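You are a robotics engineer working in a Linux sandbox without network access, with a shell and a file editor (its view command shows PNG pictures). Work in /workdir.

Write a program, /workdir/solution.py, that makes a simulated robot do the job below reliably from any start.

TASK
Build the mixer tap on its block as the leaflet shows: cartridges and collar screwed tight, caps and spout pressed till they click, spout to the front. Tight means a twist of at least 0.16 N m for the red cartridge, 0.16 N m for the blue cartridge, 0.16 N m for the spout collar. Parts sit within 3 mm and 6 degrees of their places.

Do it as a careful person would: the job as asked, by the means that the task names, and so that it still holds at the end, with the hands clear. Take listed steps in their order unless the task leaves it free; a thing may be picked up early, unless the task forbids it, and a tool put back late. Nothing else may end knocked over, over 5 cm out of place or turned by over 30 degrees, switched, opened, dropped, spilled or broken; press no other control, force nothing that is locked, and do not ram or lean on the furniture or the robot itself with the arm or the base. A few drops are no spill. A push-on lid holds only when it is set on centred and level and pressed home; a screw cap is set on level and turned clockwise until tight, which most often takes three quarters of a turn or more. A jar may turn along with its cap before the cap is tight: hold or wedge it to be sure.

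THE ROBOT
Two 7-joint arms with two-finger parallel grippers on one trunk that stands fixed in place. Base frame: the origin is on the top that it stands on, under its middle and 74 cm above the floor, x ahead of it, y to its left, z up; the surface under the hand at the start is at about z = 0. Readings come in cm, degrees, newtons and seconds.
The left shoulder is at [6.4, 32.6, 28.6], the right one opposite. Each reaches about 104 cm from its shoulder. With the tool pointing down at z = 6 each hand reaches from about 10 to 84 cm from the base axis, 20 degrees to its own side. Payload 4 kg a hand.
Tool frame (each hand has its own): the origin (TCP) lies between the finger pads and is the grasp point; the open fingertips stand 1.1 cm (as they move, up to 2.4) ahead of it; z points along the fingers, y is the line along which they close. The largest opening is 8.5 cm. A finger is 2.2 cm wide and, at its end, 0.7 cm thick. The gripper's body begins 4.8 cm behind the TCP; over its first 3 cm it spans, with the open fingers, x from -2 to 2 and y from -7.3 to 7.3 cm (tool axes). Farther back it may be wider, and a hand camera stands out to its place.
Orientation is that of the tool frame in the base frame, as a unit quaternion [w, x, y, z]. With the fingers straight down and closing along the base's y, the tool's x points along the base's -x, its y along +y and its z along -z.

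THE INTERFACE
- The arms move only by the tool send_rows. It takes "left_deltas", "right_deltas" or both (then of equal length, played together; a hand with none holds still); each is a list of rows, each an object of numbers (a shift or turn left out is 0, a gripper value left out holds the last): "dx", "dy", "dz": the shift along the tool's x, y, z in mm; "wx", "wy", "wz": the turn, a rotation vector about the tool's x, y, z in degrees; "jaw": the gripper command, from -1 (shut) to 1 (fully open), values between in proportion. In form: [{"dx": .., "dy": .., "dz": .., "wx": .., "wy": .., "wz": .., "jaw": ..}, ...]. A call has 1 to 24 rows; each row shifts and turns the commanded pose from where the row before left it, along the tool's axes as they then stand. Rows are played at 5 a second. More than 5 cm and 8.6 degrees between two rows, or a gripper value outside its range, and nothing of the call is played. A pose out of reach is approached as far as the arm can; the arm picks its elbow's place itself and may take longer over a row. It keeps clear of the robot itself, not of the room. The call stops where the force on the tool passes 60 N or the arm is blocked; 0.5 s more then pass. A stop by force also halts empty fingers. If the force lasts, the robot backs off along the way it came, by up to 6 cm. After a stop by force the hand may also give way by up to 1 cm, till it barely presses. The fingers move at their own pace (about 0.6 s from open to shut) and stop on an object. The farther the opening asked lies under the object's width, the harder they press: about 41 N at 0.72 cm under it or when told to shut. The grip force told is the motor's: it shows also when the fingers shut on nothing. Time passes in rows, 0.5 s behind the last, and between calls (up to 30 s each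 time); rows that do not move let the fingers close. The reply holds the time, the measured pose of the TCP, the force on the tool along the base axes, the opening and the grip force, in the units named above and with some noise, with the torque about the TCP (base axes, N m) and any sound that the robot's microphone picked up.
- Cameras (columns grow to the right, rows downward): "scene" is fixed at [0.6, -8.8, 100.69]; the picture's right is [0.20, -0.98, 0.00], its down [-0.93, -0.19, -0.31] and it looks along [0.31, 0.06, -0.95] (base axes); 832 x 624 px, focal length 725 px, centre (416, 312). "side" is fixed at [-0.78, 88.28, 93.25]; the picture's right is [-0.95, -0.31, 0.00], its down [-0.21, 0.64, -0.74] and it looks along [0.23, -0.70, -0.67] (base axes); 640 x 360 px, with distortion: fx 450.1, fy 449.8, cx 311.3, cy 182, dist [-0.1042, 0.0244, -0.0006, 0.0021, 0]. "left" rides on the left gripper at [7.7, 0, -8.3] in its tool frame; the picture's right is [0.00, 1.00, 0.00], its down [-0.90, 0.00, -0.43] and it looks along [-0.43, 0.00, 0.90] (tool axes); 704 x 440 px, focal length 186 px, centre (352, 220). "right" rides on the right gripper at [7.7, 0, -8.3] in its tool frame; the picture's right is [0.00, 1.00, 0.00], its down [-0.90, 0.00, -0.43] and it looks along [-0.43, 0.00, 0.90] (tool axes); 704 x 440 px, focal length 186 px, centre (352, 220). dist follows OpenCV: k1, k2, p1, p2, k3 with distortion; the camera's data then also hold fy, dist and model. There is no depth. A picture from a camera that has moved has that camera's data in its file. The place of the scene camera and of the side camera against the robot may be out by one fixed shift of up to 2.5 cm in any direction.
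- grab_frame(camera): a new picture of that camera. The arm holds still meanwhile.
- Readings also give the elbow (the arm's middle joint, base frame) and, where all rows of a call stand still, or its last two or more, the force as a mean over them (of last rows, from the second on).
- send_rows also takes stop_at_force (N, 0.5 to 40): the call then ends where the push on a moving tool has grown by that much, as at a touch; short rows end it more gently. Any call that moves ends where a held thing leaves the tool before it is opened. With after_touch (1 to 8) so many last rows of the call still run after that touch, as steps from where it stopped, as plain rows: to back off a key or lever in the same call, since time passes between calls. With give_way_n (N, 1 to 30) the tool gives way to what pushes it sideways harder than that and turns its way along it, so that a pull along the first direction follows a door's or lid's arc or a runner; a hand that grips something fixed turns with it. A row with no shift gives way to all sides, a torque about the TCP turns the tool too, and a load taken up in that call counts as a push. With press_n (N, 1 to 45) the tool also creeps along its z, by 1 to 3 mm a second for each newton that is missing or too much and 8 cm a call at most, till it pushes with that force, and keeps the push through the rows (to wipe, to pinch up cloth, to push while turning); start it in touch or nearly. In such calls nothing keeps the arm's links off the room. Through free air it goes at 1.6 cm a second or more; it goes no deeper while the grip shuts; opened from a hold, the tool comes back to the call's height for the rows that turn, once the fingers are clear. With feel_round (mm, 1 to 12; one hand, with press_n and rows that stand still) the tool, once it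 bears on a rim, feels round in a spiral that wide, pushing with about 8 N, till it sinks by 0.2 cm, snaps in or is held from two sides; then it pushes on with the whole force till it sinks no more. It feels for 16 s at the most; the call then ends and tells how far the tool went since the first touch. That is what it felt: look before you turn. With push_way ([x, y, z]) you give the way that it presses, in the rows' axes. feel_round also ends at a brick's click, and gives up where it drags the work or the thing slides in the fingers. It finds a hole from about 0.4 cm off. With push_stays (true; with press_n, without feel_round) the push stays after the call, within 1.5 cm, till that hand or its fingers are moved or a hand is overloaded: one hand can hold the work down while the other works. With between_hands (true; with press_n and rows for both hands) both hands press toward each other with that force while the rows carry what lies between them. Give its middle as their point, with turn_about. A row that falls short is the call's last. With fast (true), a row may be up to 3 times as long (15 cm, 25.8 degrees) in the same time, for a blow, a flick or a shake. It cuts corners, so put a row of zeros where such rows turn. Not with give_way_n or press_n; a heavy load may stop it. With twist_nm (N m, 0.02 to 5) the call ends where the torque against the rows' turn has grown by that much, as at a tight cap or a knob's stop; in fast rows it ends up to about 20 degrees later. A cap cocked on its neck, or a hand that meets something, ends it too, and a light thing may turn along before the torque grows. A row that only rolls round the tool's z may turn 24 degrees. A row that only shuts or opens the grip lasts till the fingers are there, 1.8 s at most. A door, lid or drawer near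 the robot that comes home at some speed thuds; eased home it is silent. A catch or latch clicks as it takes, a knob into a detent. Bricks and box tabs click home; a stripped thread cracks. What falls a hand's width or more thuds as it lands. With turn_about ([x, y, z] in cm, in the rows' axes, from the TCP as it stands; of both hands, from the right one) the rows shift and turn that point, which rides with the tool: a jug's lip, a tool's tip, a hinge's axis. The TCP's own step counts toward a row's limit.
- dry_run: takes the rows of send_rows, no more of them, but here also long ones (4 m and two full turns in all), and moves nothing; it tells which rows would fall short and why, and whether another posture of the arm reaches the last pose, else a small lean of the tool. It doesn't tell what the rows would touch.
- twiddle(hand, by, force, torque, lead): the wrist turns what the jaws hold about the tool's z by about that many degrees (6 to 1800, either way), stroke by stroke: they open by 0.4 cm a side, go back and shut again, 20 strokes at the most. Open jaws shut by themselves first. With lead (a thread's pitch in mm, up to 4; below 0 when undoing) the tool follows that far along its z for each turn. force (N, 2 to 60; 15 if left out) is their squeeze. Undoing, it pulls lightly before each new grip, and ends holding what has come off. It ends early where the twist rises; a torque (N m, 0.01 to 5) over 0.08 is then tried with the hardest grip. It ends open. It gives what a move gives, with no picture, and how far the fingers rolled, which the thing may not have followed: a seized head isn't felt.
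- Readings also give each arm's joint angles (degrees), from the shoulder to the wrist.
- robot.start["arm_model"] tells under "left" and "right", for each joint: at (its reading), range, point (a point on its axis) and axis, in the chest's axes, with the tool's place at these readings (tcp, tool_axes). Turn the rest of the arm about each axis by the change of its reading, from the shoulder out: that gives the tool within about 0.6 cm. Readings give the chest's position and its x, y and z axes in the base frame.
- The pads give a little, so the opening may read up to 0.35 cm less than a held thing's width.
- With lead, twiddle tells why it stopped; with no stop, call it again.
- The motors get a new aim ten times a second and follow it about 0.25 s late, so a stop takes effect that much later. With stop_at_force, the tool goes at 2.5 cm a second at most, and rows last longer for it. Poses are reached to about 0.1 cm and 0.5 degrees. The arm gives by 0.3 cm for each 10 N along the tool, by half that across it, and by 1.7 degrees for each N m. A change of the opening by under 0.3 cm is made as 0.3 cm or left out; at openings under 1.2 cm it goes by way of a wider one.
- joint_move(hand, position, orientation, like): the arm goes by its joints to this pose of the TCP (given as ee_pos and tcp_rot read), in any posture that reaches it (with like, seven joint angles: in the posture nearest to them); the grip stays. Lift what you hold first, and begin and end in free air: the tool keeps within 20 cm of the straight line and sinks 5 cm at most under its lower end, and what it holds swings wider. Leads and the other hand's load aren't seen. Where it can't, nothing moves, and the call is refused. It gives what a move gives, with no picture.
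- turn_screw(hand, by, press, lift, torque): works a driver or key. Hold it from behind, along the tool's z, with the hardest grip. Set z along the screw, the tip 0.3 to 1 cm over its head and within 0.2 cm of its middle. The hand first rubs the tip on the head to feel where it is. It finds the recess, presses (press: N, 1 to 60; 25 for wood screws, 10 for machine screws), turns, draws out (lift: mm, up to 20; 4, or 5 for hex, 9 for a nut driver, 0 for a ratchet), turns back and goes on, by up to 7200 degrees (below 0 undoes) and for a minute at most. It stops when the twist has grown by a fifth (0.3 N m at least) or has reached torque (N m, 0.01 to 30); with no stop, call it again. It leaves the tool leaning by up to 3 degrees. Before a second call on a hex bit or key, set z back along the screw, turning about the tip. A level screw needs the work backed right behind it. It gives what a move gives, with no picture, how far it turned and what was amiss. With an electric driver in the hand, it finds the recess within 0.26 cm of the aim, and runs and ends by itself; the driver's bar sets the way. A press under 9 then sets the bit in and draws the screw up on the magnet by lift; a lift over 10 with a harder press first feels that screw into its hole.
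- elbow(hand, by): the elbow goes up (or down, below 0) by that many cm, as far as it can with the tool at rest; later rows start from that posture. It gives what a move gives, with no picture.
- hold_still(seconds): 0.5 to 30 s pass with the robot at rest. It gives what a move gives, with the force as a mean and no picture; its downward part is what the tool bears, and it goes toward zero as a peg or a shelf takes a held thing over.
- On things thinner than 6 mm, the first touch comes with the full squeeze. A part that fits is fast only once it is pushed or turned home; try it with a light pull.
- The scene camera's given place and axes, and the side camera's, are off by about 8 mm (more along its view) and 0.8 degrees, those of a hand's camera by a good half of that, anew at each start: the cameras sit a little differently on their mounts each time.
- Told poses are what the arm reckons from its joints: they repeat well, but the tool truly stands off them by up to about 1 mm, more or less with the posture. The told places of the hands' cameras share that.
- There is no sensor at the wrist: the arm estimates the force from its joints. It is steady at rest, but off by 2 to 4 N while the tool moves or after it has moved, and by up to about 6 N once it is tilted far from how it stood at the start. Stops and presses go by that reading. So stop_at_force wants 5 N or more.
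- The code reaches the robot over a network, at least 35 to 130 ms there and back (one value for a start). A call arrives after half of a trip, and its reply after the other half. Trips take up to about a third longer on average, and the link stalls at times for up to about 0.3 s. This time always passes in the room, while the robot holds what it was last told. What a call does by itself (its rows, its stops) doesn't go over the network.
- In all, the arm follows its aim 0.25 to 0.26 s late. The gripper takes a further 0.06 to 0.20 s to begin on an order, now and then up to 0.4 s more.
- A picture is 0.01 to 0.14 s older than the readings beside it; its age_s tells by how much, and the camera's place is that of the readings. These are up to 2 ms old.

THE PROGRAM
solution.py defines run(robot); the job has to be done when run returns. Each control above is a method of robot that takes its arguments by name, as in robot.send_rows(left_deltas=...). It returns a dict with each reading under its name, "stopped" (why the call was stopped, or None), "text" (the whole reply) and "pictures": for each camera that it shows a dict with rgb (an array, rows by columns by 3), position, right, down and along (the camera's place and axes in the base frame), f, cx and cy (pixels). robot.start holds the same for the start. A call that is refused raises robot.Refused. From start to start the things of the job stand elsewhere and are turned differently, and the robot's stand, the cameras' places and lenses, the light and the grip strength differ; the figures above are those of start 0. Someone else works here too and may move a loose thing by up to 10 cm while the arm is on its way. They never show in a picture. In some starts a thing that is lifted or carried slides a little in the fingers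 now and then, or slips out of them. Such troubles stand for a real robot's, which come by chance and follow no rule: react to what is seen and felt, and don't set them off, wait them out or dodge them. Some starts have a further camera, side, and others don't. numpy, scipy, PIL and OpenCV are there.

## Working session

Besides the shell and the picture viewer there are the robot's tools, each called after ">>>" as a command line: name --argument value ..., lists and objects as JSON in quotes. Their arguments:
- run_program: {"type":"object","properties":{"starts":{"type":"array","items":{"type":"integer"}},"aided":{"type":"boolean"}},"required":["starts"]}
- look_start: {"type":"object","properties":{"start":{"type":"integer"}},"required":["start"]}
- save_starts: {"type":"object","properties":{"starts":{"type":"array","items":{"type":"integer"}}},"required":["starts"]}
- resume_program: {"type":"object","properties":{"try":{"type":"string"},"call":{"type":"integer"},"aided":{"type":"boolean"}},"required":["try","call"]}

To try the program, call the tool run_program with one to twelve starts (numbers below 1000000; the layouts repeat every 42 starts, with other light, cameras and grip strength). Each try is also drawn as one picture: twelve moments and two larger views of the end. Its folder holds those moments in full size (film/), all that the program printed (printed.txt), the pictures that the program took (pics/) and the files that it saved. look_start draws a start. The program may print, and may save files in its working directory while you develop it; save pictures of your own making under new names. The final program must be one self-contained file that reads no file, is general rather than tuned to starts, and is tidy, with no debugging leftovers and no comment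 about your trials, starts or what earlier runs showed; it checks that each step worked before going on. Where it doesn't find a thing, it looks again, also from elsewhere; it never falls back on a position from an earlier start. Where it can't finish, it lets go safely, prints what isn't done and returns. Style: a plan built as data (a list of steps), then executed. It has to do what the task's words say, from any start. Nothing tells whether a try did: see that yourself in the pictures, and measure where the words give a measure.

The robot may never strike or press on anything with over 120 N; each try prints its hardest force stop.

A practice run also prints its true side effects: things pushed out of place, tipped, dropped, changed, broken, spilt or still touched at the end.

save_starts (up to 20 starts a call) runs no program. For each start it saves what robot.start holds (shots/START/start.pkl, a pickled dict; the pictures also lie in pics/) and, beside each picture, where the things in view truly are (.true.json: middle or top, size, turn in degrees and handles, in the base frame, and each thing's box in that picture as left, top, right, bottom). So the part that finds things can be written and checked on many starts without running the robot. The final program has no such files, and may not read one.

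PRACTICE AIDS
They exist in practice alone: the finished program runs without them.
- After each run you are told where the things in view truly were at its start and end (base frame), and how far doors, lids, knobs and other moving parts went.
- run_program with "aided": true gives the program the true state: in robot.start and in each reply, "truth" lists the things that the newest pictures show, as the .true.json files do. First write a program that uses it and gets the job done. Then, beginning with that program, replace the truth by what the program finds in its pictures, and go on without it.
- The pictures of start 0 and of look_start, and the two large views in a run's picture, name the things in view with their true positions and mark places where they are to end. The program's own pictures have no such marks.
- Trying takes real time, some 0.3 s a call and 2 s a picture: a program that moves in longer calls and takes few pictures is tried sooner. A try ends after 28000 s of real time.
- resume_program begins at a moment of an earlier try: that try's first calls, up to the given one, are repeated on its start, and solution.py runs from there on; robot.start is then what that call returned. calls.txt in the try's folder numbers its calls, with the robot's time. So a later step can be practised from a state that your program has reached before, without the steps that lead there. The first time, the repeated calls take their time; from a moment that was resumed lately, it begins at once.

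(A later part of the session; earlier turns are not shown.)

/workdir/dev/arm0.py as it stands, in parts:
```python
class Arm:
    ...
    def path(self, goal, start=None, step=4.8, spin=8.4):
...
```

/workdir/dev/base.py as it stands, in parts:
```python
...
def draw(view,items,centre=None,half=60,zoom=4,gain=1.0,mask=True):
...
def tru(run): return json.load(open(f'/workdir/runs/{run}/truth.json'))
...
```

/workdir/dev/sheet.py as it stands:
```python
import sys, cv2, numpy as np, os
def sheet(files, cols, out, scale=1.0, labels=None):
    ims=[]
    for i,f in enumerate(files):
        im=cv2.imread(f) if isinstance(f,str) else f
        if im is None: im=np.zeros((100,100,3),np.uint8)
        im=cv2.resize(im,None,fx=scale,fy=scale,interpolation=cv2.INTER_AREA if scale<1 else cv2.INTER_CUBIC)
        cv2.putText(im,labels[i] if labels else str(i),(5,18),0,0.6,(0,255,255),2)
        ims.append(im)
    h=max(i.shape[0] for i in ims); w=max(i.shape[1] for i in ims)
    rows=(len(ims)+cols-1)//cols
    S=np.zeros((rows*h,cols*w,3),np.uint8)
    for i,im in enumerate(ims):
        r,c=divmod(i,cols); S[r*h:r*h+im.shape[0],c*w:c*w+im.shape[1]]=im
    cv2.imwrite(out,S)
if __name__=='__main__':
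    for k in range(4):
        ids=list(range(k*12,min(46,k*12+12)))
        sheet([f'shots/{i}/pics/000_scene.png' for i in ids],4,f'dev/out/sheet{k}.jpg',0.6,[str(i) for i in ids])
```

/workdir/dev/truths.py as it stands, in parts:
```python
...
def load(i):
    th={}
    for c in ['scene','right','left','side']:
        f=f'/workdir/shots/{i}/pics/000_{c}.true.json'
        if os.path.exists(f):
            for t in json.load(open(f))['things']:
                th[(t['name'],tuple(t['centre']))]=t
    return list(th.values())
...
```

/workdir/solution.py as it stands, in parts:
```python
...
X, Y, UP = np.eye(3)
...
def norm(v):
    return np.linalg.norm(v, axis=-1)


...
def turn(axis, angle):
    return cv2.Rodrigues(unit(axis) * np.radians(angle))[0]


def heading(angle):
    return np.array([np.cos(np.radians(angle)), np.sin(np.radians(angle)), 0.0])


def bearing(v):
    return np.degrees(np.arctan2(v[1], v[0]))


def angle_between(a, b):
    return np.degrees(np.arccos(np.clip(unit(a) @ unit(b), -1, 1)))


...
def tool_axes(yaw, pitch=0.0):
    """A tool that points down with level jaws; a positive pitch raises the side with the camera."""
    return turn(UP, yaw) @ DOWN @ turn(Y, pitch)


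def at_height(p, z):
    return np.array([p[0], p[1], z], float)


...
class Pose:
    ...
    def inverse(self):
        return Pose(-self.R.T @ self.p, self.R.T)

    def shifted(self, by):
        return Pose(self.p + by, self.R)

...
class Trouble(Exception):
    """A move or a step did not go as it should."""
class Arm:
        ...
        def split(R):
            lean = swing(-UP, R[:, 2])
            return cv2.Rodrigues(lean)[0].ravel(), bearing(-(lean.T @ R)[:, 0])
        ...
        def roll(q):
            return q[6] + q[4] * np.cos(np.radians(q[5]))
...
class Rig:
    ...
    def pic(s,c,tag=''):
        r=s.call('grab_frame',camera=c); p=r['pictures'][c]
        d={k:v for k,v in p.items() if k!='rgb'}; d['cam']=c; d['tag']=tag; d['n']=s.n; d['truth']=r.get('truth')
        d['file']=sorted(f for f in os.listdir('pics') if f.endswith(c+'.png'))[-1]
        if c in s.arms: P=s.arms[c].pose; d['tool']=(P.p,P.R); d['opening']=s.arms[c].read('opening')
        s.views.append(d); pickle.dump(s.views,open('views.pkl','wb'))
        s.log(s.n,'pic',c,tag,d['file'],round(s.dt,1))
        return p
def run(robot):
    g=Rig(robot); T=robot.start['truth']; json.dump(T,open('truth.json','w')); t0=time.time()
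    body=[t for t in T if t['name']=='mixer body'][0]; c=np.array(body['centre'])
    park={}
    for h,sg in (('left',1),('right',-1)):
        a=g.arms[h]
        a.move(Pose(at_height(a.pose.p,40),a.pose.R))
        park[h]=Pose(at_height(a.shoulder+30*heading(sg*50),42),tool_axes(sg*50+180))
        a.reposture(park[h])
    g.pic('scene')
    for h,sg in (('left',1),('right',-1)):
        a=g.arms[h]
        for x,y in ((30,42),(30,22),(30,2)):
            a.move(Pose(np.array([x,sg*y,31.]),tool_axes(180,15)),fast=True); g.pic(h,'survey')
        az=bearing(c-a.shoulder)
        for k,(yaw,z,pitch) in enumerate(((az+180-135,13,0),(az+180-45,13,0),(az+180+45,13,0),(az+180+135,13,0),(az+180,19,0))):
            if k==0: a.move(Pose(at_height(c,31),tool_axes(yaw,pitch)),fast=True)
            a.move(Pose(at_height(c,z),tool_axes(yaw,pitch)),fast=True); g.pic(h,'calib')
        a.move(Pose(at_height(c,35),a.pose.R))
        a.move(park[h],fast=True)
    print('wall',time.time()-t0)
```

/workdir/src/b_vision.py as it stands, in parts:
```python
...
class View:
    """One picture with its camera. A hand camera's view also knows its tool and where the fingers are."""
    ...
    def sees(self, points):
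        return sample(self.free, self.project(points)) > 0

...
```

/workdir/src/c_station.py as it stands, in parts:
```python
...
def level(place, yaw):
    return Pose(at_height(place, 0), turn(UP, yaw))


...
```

View /workdir/dev/out/a.jpg

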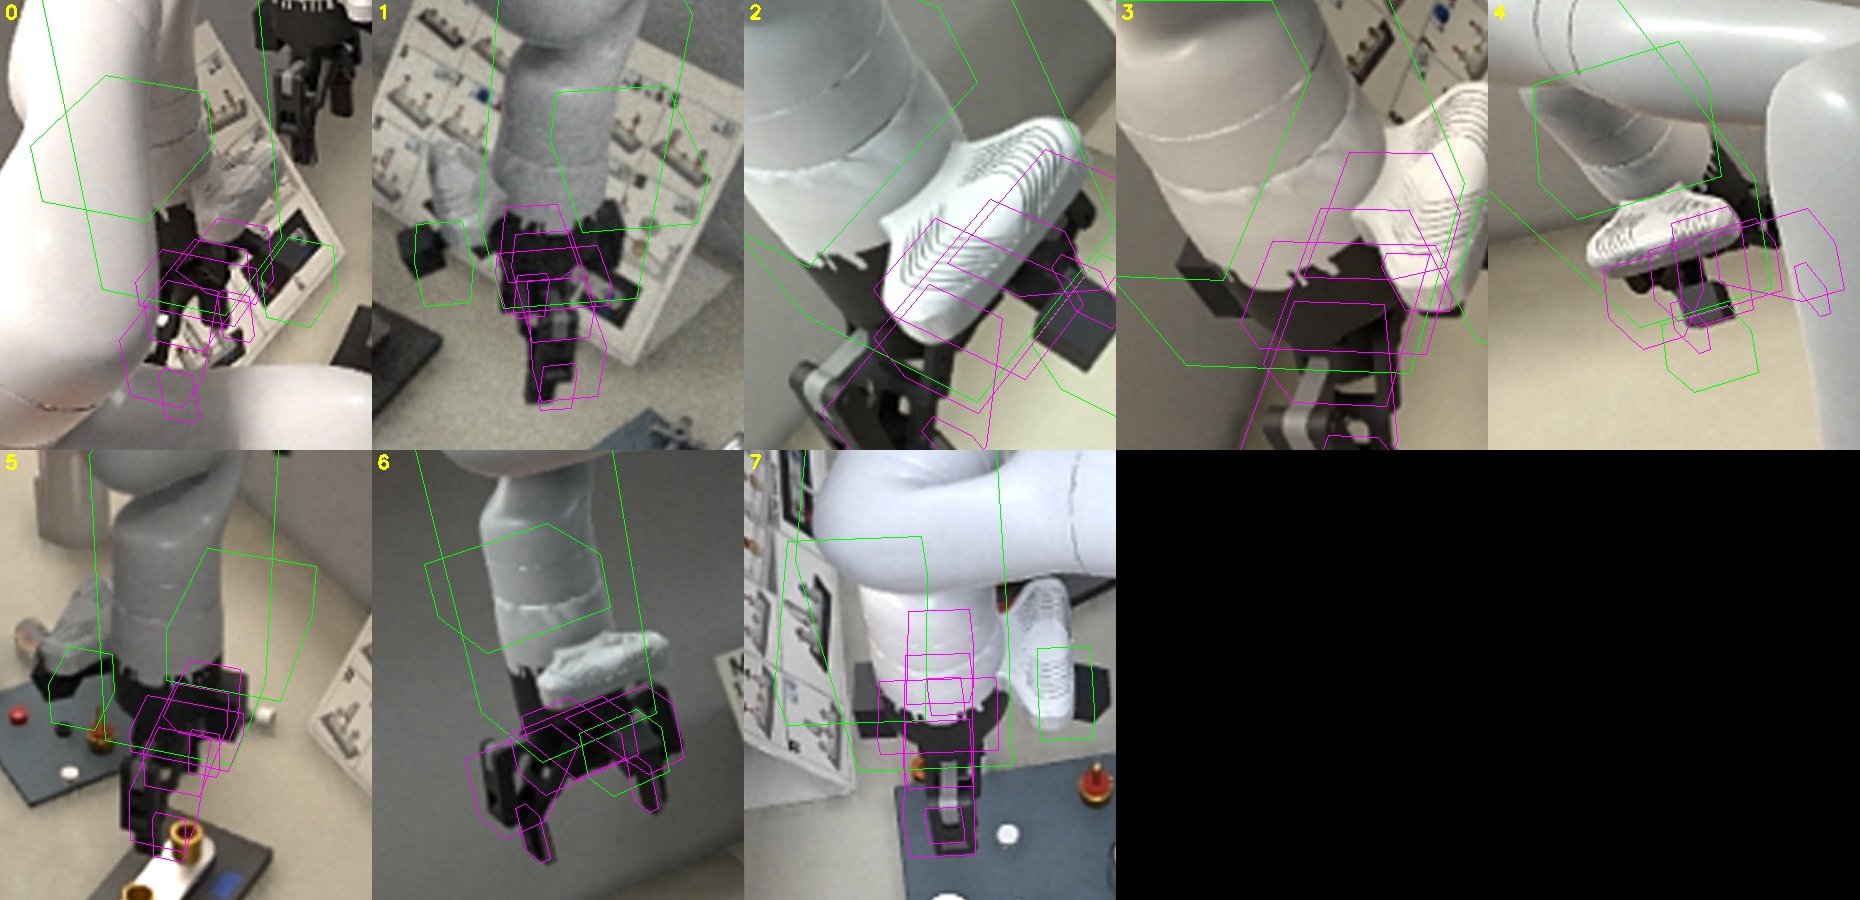

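```bash
cd /workdir; cat > src/e_arm.py <<'E'


# ----------------------------------------------------------------------------------------------
# The arms
# ----------------------------------------------------------------------------------------------

WIDEST = 8.5


class Link:
    """The robot, with its newest readings."""

    def __init__(self, robot):
        self.robot, self.readings = robot, robot.start

    def call(self, control, **arguments):
        try:
            reply = getattr(self.robot, control)(**arguments)
        except self.robot.Refused as refusal:
            raise Trouble(f"{control} was refused: {refusal}")
        if "left_ee_pos" in reply:
            self.readings = reply
        return reply


class Arm:
    UPPER, FORE, HAND = 42.07, 31.44, 30.95
    LIMITS = np.array([170, 120, 170, 141.5, 170, 113, 168])

    def __init__(self, link, side):
        self.link, self.side = link, side
        model = link.readings["arm_model"][side]
        self.shoulder = at_height(model["point"][0], 0) + link.readings["chest position"]
        sign = np.sign(model["axis"][0][2])
        self.signs = np.array([sign, 1, -sign, 1, -sign, 1, -sign])
        self.aim = self.pose
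        self.mount = None

    def read(self, name):
        return np.array(self.link.readings[f"{self.side}_{name}"], float)

    @property
    def pose(self):
        return Pose(self.read("ee_pos"), Rotation.from_quat(np.roll(self.read("tcp_rot"), -1)).as_matrix())

    @property
    def opening(self):
        return float(self.read("opening"))

    @property
    def angles(self):
        return self.read("joint angles") * self.signs

    def posture(self, pose):
        """The joint angles that reach a pose with the elbow on top; None if it is out of reach."""
        wrist = pose.p - self.HAND * pose.axis - self.shoulder
        bend = (wrist @ wrist - self.UPPER ** 2 - self.FORE ** 2) / (2 * self.UPPER * self.FORE)
        if abs(bend) > 0.93 or norm(wrist[:2]) < 9:
            return None
        elbow = np.arccos(bend)
        lean = np.arctan2(norm(wrist[:2]), wrist[2]) - np.arctan2(self.FORE * np.sin(elbow), self.UPPER + self.FORE * bend)
        hand = (turn(UP, bearing(wrist)) @ turn(Y, np.degrees(lean + elbow))).T @ pose.R @ turn(UP, 180)
        angles = np.array([bearing(wrist), np.degrees(lean), 0.0, np.degrees(elbow), bearing(hand[:, 2]),
                           angle_between(hand[:, 2], UP), bearing([-hand[2, 0], hand[2, 1]])])
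        return angles if (np.abs(angles) < self.LIMITS).all() and angles[5] > 8 else None

    def skeleton(self, angles):
        """The elbow, the wrist and the tool's pose for these joint angles."""
        frames = list(itertools.accumulate((turn((UP, Y)[k % 2], a) for k, a in enumerate(angles)), np.matmul))
        elbow = self.shoulder + self.UPPER * frames[1][:, 2]
        wrist = elbow + self.FORE * frames[3][:, 2]
        return elbow, wrist, Pose(wrist + self.HAND * frames[6][:, 2], frames[6] @ turn(UP, 180))

    def finish(self, reply, goal):
        self.aim = self.pose if reply["stopped"] or goal is None else goal
        return reply

    def swing_to(self, goal):
        """Goes by the joints, to end with the elbow on top."""
        reply = self.link.call("joint_move", hand=self.side, position=goal.p.tolist(),
                               orientation=np.roll(Rotation.from_matrix(goal.R).as_quat(), 1).tolist(),
                               like=(self.posture(goal) * self.signs).tolist())
        return self.finish(reply, goal)

    def rows(self, poses):
        rows = []
        for a, b in zip([self.aim, *poses], poses):
            step = a.inverse() @ b
            values = (*(10 * step.p), *np.degrees(cv2.Rodrigues(step.R)[0].ravel()))
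            rows.append(dict(zip(("dx", "dy", "dz", "wx", "wy", "wz"), map(float, values))))
        return rows

    def line(self, goal, step=4.5):
        spin = cv2.Rodrigues(goal.R @ self.aim.R.T)[0]
        count = int(max(1, np.ceil(norm(goal.p - self.aim.p) / step), np.ceil(np.degrees(norm(spin.ravel())) / 8.2)))
        return [Pose(self.aim.p + (goal.p - self.aim.p) * t, cv2.Rodrigues(spin * t)[0] @ self.aim.R)
                for t in np.arange(1, count + 1) / count]

    def send(self, rows, goal, **options):
        for k in range(0, len(rows), 24):
            reply = self.link.call("send_rows", **{f"{self.side}_deltas": rows[k:k + 24]}, **options)
            if reply["stopped"]:
                break
        return self.finish(reply, goal)

    def glide(self, goal, step=4.5, **options):
        """Goes in a straight line."""
        return self.send(self.rows(self.line(goal, step)), goal, **options)

    def jaws(self, opening):
        return self.send([{"jaw": float(np.clip(2 * opening / WIDEST - 1, -1, 1))}], self.aim)

    def look(self):
        picture = self.link.call("grab_frame", camera=self.side)["pictures"][self.side]
        return View(picture, self.pose, self.opening, self.mount)
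E
cat > dev/logger.py <<'E'

import time, json, pickle, os
np.set_printoptions(precision=2,suppress=True,linewidth=200)
_log=open('log.txt','w')
def log(*a): print(*a,file=_log,flush=True)
_call=Link.call; _n=[0]; VIEWS=[]; TAG=['']; LINK=[None]
def _logged(s,control,**k):
    LINK[0]=s; t=time.time()
    try: r=_call(s,control,**k)
    except Trouble as e:
        _n[0]+=1; log(_n[0],'REFUSED',str(e)[:300]); raise
    _n[0]+=1
    h=k.get('hand') or k.get('camera') or ('left' if 'left_deltas' in k else 'right')
    if control=='grab_frame':
        p=r['pictures'][h]; d={a:v for a,v in p.items() if a!='rgb'}; d['cam']=h; d['tag']=TAG[0]; d['n']=_n[0]; d['truth']=r.get('truth')
        d['file']=sorted((f for f in os.listdir('pics') if f.endswith(h+'.png')),key=lambda f:int(f.split('_')[0]))[-1]
        if h in('left','right'):
            d['tool']=(np.array(r[h+'_ee_pos']),Rotation.from_quat(np.roll(r[h+'_tcp_rot'],-1)).as_matrix()); d['opening']=r[h+'_opening']
        VIEWS.append(d); pickle.dump(VIEWS,open('views.pkl','wb')); log(_n[0],'pic',TAG[0],d['file'])
    elif control=='dry_run': log(_n[0],'dry',r['text'][:200].replace('\n',' | '))
    else:
        extra=[l for l in r['text'].split('\n') if not l.startswith(('t:','left_','right_','chest','stops so far','hardest press','stopped')) and 'allow a turn' not in l]
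        o={a:v for a,v in k.items() if a not in('hand','left_deltas','right_deltas','position','orientation','like')}
        log(_n[0],h[0],control[:5],o or '','t',r['t'],r[h+'_ee_pos'],'F',r[h+'_contact_force'],'Tz',r[h+'_torque'][2],'o',r[h+'_opening'],round(r[h+'_grasp_force']),*(['q',np.round(r[h+'_joint angles']).astype(int)] if control=='joint_move' else []),(r['stopped'] or '').replace('; the commanded pose is now the measured one',''),*extra)
    return r
Link.call=_logged
def base_calls(n): _n[0]=n
E
cat > dev/aid.py <<'E'

class Aid:
    def __init__(s,robot):
        s.link=Link(robot); s.L,s.R=Arm(s.link,'left'),Arm(s.link,'right'); s.T=list(robot.start.get('truth') or [])
    def see(s,cam='scene',show=()):
        r=s.link.call('grab_frame',camera=cam); s.T=r['truth']
        for t in s.T:
            if any(n in t['name'] for n in show): log('   ',t['name'],t['centre'],'tilt',t['tilt'],'yaw',t['yaw'])
    def find(s,name,near):
        return min((t for t in s.T if t['name']==name),key=lambda t:norm(np.subtract(t['centre'][:2],near[:2])))
    def go(s,a,goal,z=22):
        if a.aim.p[2]<z: a.glide(Pose(at_height(a.aim.p,z),a.aim.R))
        a.swing_to(Pose(at_height(goal.p,max(z,goal.p[2])),goal.R))
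        if goal.p[2]<z: a.glide(goal)
    def park(s,a):
        sg=1 if a.side=='left' else -1
        a.swing_to(Pose(at_height(a.shoulder+32*heading(sg*65),26),tool_axes(sg*65+180)))
    def out(s,a,p,pitch=0,off=0): return tool_axes(bearing(np.array(p)-a.shoulder)+180+off,pitch)
E
cat > dev/x.py <<'E'
def run(robot):
    g=Aid(robot); R=g.R
    g.park(g.L); g.park(R); g.see()
    p=np.array([40.,-16,4]); p=np.array([35.,-35.,6]); g.go(R,Pose(p,g.out(R,p)))
    for o in (0,2,4):
        R.jaws(o); R.look(); R.glide(Pose(at_height(p,2.5),R.aim.R),0.15,stop_at_force=6); g.link.call('hold_still',seconds=0.5); R.glide(Pose(at_height(p,4.5),R.aim.R))
    B=g.find('mixer body',p); B=level(B['centre'],B['yaw']); S=B([9,0,7.2]); log('socket',S)
    for name,h,d,pitch in (('inlet filter',1.2,1.9,15),('valve seal',1.0,1.9,0)):
        t=g.find(name,[30,-40]); c=np.array(t['centre']); log(name,c)
        Rg=g.out(R,c,pitch); tip=0.4+0.15*(pitch>0)
        def tool(c,Rg): return Pose(c+[0,0,tip-h/2]-2.43*Rg[:,2],Rg)
        R.jaws(4); g.go(R,tool(c,Rg).shifted(4*UP)); R.look(); R.glide(tool(c,Rg),1); R.look(); R.jaws(d-0.3); R.glide(R.aim.shifted(3*UP)); g.see('right',[name])
        Rg=g.out(R,S,pitch); top=tool(S+h/2*UP,Rg)
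        g.go(R,top.shifted(1.5*UP)); g.see('right',[name]); R.glide(top.shifted(-0.6*UP),0.15,stop_at_force=6); g.see('right',[name])
        R.jaws(3); R.glide(R.aim.shifted(3*UP)); g.see('right',[name])
        R.glide(Pose(at_height(S,13)-7*Rg[:,0],Rg)); g.see('right',[name])
E
cat > dev/mk.sh <<'E'
cd /workdir; cat src/*.py dev/logger.py "$@" > solution.py; python3 -c "import ast;ast.parse(open('solution.py').read())"
E
sh dev/mk.sh dev/aid.py dev/x.py
```

```text
(no output)
```

>>> run_program --starts '[0]' --aided true

```text
start 0: the program crashed; ended at 23 s after 7 calls; force stops 1, the hardest at 90 N; side effects: none; picture: runs/007_start0/film.png
truly, at the start (base frame, cm): mixer body middle [27.3, -12.0, 3.6], turned -176.0 degrees; inlet filter middle [20.8, 23.4, 0.6], turned 156.0 degrees; valve seal middle [49.2, 21.9, 1.5], turned 45.0 degrees; chrome shroud middle [40.6, 28.2, 3.8], turned 54.0 degrees; cross handle middle [40.6, 17.4, 1.9], turned 2.0 degrees; inlet filter middle [24.2, -40.5, 1.6], turned 151.0 degrees; valve seal middle [41.7, -35.5, 1.5], turned 10.0 degrees; chrome shroud middle [25.8, -34.9, 3.8], turned 56.0 degrees; cross handle middle [42.7, -29.1, 1.9], turned 47.0 degrees; spout seal middle [25.5, 24.8, 1.5], turned -18.0 degrees; spout bush middle [33.8, 34.6, 0.8], turned 177.0 degrees; red cartridge middle [32.3, 18.4, 4.0], turned 84.0 degrees; red index cap middle [27.8, 31.5, 1.7], turned -113.0 degrees; blue cartridge middle [27.6, -29.4, 4.0], turned 84.0 degrees; blue index cap middle [19.1, -41.2, 1.7], turned -15.0 degrees; spout collar middle [47.8, 26.9, 2.0], turned 84.0 degrees
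truly, at the end (base frame, cm): mixer body middle [27.3, -12.0, 3.6], turned -176.0 degrees; inlet filter middle [20.8, 23.4, 0.6], turned 156.0 degrees; valve seal middle [49.2, 21.9, 1.5], turned 45.0 degrees; chrome shroud middle [40.6, 28.2, 3.8], turned 54.0 degrees; cross handle middle [40.6, 17.4, 1.9], turned 2.0 degrees; inlet filter middle [24.2, -40.5, 1.6], turned 151.0 degrees; valve seal middle [41.7, -35.5, 1.5], turned 10.0 degrees; chrome shroud middle [25.8, -34.9, 3.8], turned 56.0 degrees; cross handle middle [42.7, -29.1, 1.9], turned 47.0 degrees; spout seal middle [25.5, 24.8, 1.5], turned -18.0 degrees; spout bush middle [33.8, 34.6, 0.8], turned 177.0 degrees; red cartridge middle [32.3, 18.4, 4.0], turned 84.0 degrees; red index cap middle [27.8, 31.5, 1.7], turned -113.0 degrees; blue cartridge middle [27.6, -29.4, 4.0], turned 84.0 degrees; blue index cap middle [19.1, -41.2, 1.7], turned -15.0 degrees; spout collar middle [47.8, 26.9, 2.0], turned 84.0 degrees
Traceback (most recent call last):
  File "solution.py", line 629, in run
    R.jaws(o); R.look(); R.glide(Pose(at_height(p,2.5),R.aim.R),0.15,stop_at_force=6); g.link.call('hold_still',seconds=0.5); R.glide(Pose(at_height(p,4.5),R.aim.R))
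               ~~~~~~^^
  File "solution.py", line 577, in look
    picture = self.link.call("grab_frame", camera=self.side)["pictures"][self.side]
              ~~~~~~~~~~~~~~^^^^^^^^^^^^^^^^^^^^^^^^^^^^^^^^
  File "solution.py", line 596, in _logged
    d['tool']=(np.array(r[h+'_ee_pos']),Rotation.from_quat(np.roll(r[h+'_tcp_rot'],-1)).as_matrix()); d['opening']=r[h+'_opening']
                        ~^^^^^^^^^^^^^
KeyError: 'right_ee_pos'
```

```bash
cd /workdir; cat runs/007_start0/log.txt; sed -i "s/d\['tool'\]=(np.array(r\[h+'_ee_pos'\]),Rotation.from_quat(np.roll(r\[h+'_tcp_rot'\],-1)).as_matrix()); d\['opening'\]=r\[h+'_opening'\]/L=s.readings; d['tool']=(np.array(L[h+'_ee_pos']),Rotation.from_quat(np.roll(L[h+'_tcp_rot'],-1)).as_matrix()); d['opening']=L[h+'_opening']/" dev/logger.py
```

```text
1 l joint  t 9.5 [19.5, 61.99, 25.99] F [-1.3, -0.7, 1.2] Tz -0.05 o 8.53 0 q [-59   5   7 111  -1  64   1] 
2 r joint  t 17.2 [19.56, -62.02, 26.0] F [0.2, -0.6, 2.2] Tz -0.05 o 8.53 0 q [-61   5   4 111   0  65   1] 
3 pic  005_scene.png
4 r joint  t 20.6 [35.01, -34.94, 22.02] F [-0.4, 0.4, 1.3] Tz 0.02 o 8.53 0 q [ -9   4  -5 120   1  56  -1] 
5 r send_  t 21.8 [35.01, -35.12, 14.91] F [-0.7, 0.2, 5.8] Tz 0.16 o 8.53 1 stopped in row 4 (right hand): the force on the tool passed its limit at 90 N (the readings are from after the stop)
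6 r send_  t 23.4 [35.05, -35.06, 14.81] F [1.1, -0.6, 1.7] Tz 0.17 o 0.0 31 
```

```bash
cd /workdir; ls runs/005_start0/pics | tr '\n' ' ' | cut -c1-900; echo; cat runs/005_start0/pics/$(ls runs/005_start0/pics | grep right.json | sed -n 3p); ls runs/005_start0 runs/005_start5; head -c 1500 runs/005_start0/log.txt
```

```text
000_left.json 000_left.png 000_right.json 000_right.png 000_scene.json 000_scene.png 000_side.json 000_side.png 015_right.json 015_right.png 017_right.json 017_right.png 019_right.json 019_right.png 021_right.json 021_right.png 024_right.json 024_right.png 026_right.json 026_right.png 030_right.json 030_right.png 032_right.json 032_right.png 034_right.json 034_right.png 038_left.json 038_left.png 040_left.json 040_left.png 042_left.json 042_left.png 044_left.json 044_left.png 046_left.json 046_left.png 049_left.json 049_left.png 051_left.json 051_left.png 054_left.json 054_left.png 056_left.json 056_left.png 

{"position": [47.84, -4.94, 20.28], "right": [0.1065, 0.9943, -0.0049], "down": [0.5559, -0.0555, 0.8295], "along": [0.8244, -0.0911, -0.5586], "f": 185.7, "cx": 352.0, "cy": 220.0, "age_s": 0.04}runs/005_start0:
calls.txt
film
film.png
pics
printed.txt
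solution.py
truth.json

runs/005_start5:
calls.txt
film
film.png
pics
printed.txt
solution.py
truth.jsonhead: cannot open 'runs/005_start0/log.txt' for reading: No such file or directory
```

```bash
cd /workdir; cat > dev/p1.py <<'E'
exec(open('/workdir/dev/base.py').read())
def old_views(run):
    out=[]
    for f in sorted(glob.glob(f'runs/{run}/pics/*.json')):
        if '000_' in f or 'true' in f: continue
        d=json.load(open(f)); d['rgb']=cv2.imread(f[:-4]+'png')[...,::-1].copy(); v=View(d); v.name=os.path.basename(f)[:-5]; out.append(v)
    return out
if __name__=='__main__':
  ims=[];lab=[]
  for run,names in (('005_start5',['cartridge','shroud','handle','collar','cap']),('005_start0',['cartridge','shroud','handle','collar','cap','bush','filter','seal'])):
    V=old_views(run)
    for t in tru(run):
        if not any(n in t['name'] for n in names): continue
        c=np.array(t['centre']); ok=[v for v in V if v.sees(c) and norm(v.eye-c)<22]
        for v in sorted(ok,key=lambda v:norm(v.eye-c))[:1]:
            h=int(186*(max(t['size'])*0.7+.3)/((c-v.eye)@v.pose.axis)); ims.append(cv2.resize(draw(v,[],c,h,4,1.3),(300,300),interpolation=cv2.INTER_CUBIC)); lab.append(f"{run[-1]} {v.name} {norm(v.eye-c):.0f}")
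  sheet(ims[:24],6,'dev/out/a.jpg',1,lab)
E
python3 dev/p1.py
```

```text
Traceback (most recent call last):
  File "/workdir/dev/p1.py", line 14, in <module>
    c=np.array(t['centre']); ok=[v for v in V if v.sees(c) and norm(v.eye-c)<22]
                                                 ~~~~~~^^^
  File "/workdir/src/b_vision.py", line 57, in sees
    return sample(self.free, self.project(points)) > 0
           ~~~~~~^^^^^^^^^^^^^^^^^^^^^^^^^^^^^^^^^
  File "/workdir/src/b_vision.py", line 13, in sample
    return values.reshape(-1, *image.shape[2:])[:count].reshape(*np.shape(uv)[:-1], *image.shape[2:])
           ~~~~~~~~~~~~~~~~~~~~~~~~~~~~~~~~~~~~~~~~~~~~~~~~~~~~^^^^^^^^^^^^^^^^^^^^^^^^^^^^^^^^^^^^^^
TypeError: reshape() takes exactly 1 argument (0 given)
```

View /workdir/dev/out/a.jpg

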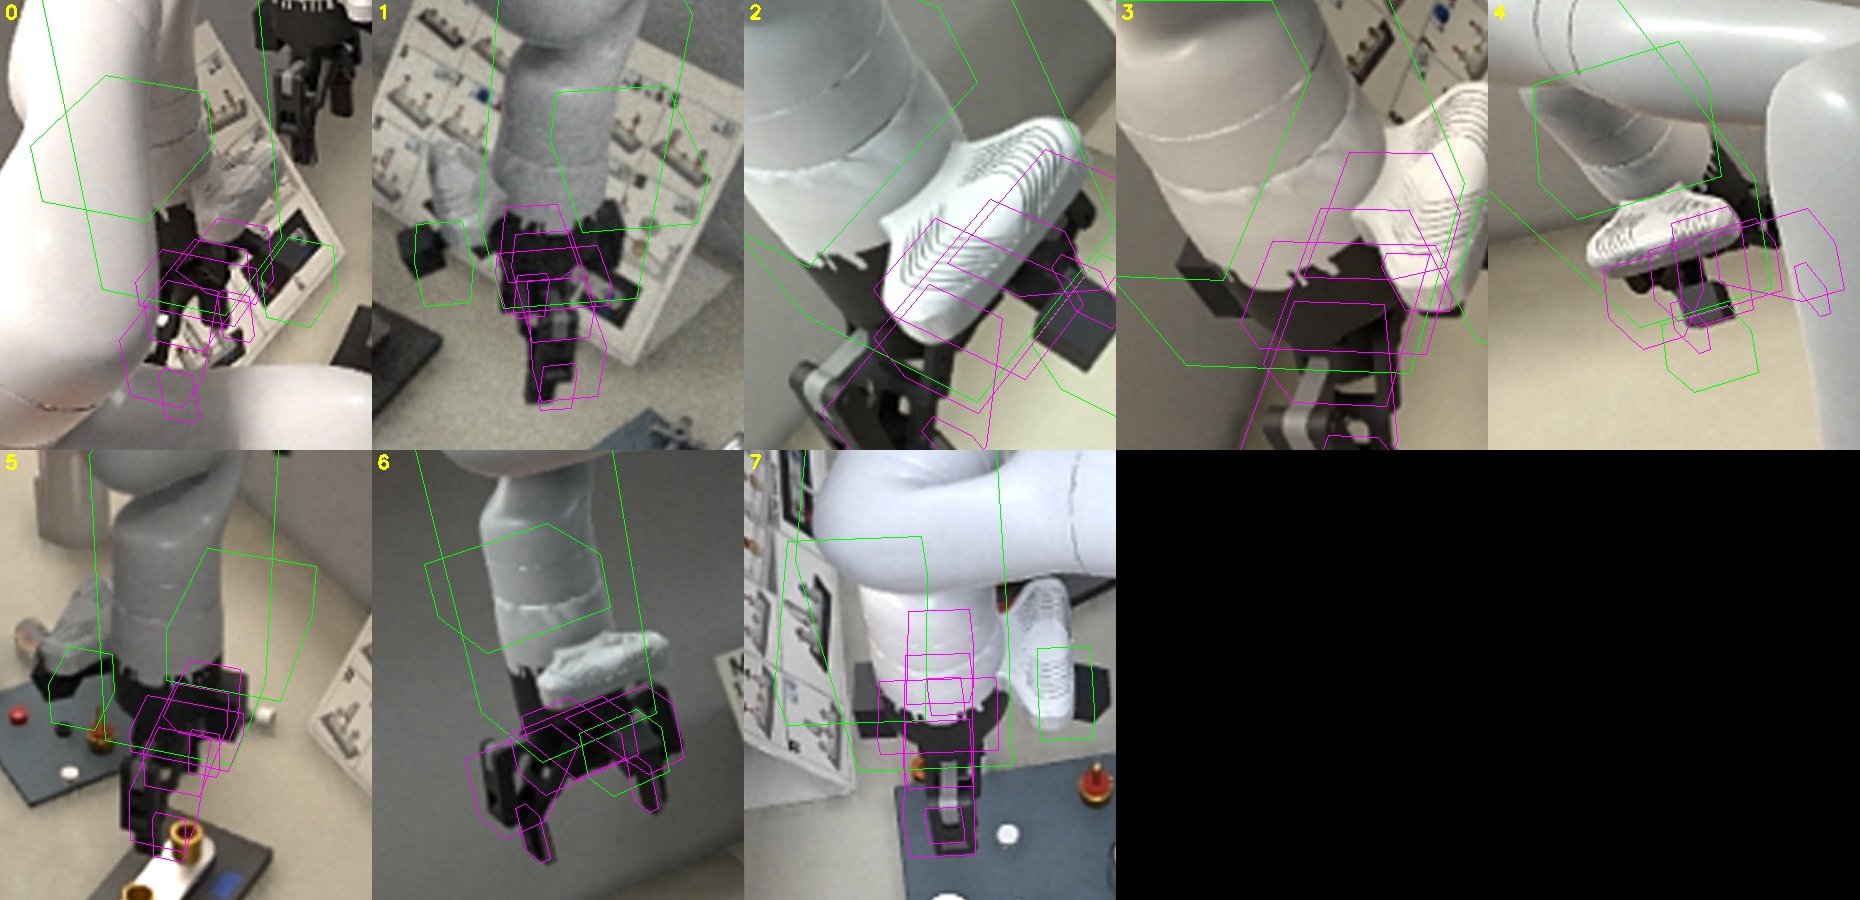

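```bash
cd /workdir; sed -i 's/\[:count\].reshape(\*np.shape(uv)\[:-1\], \*image.shape\[2:\])/[:count].reshape(np.shape(uv)[:-1] + image.shape[2:])/' src/b_vision.py; rm dev/out/a.jpg; python3 dev/p1.py
```

```text
(no output)
```

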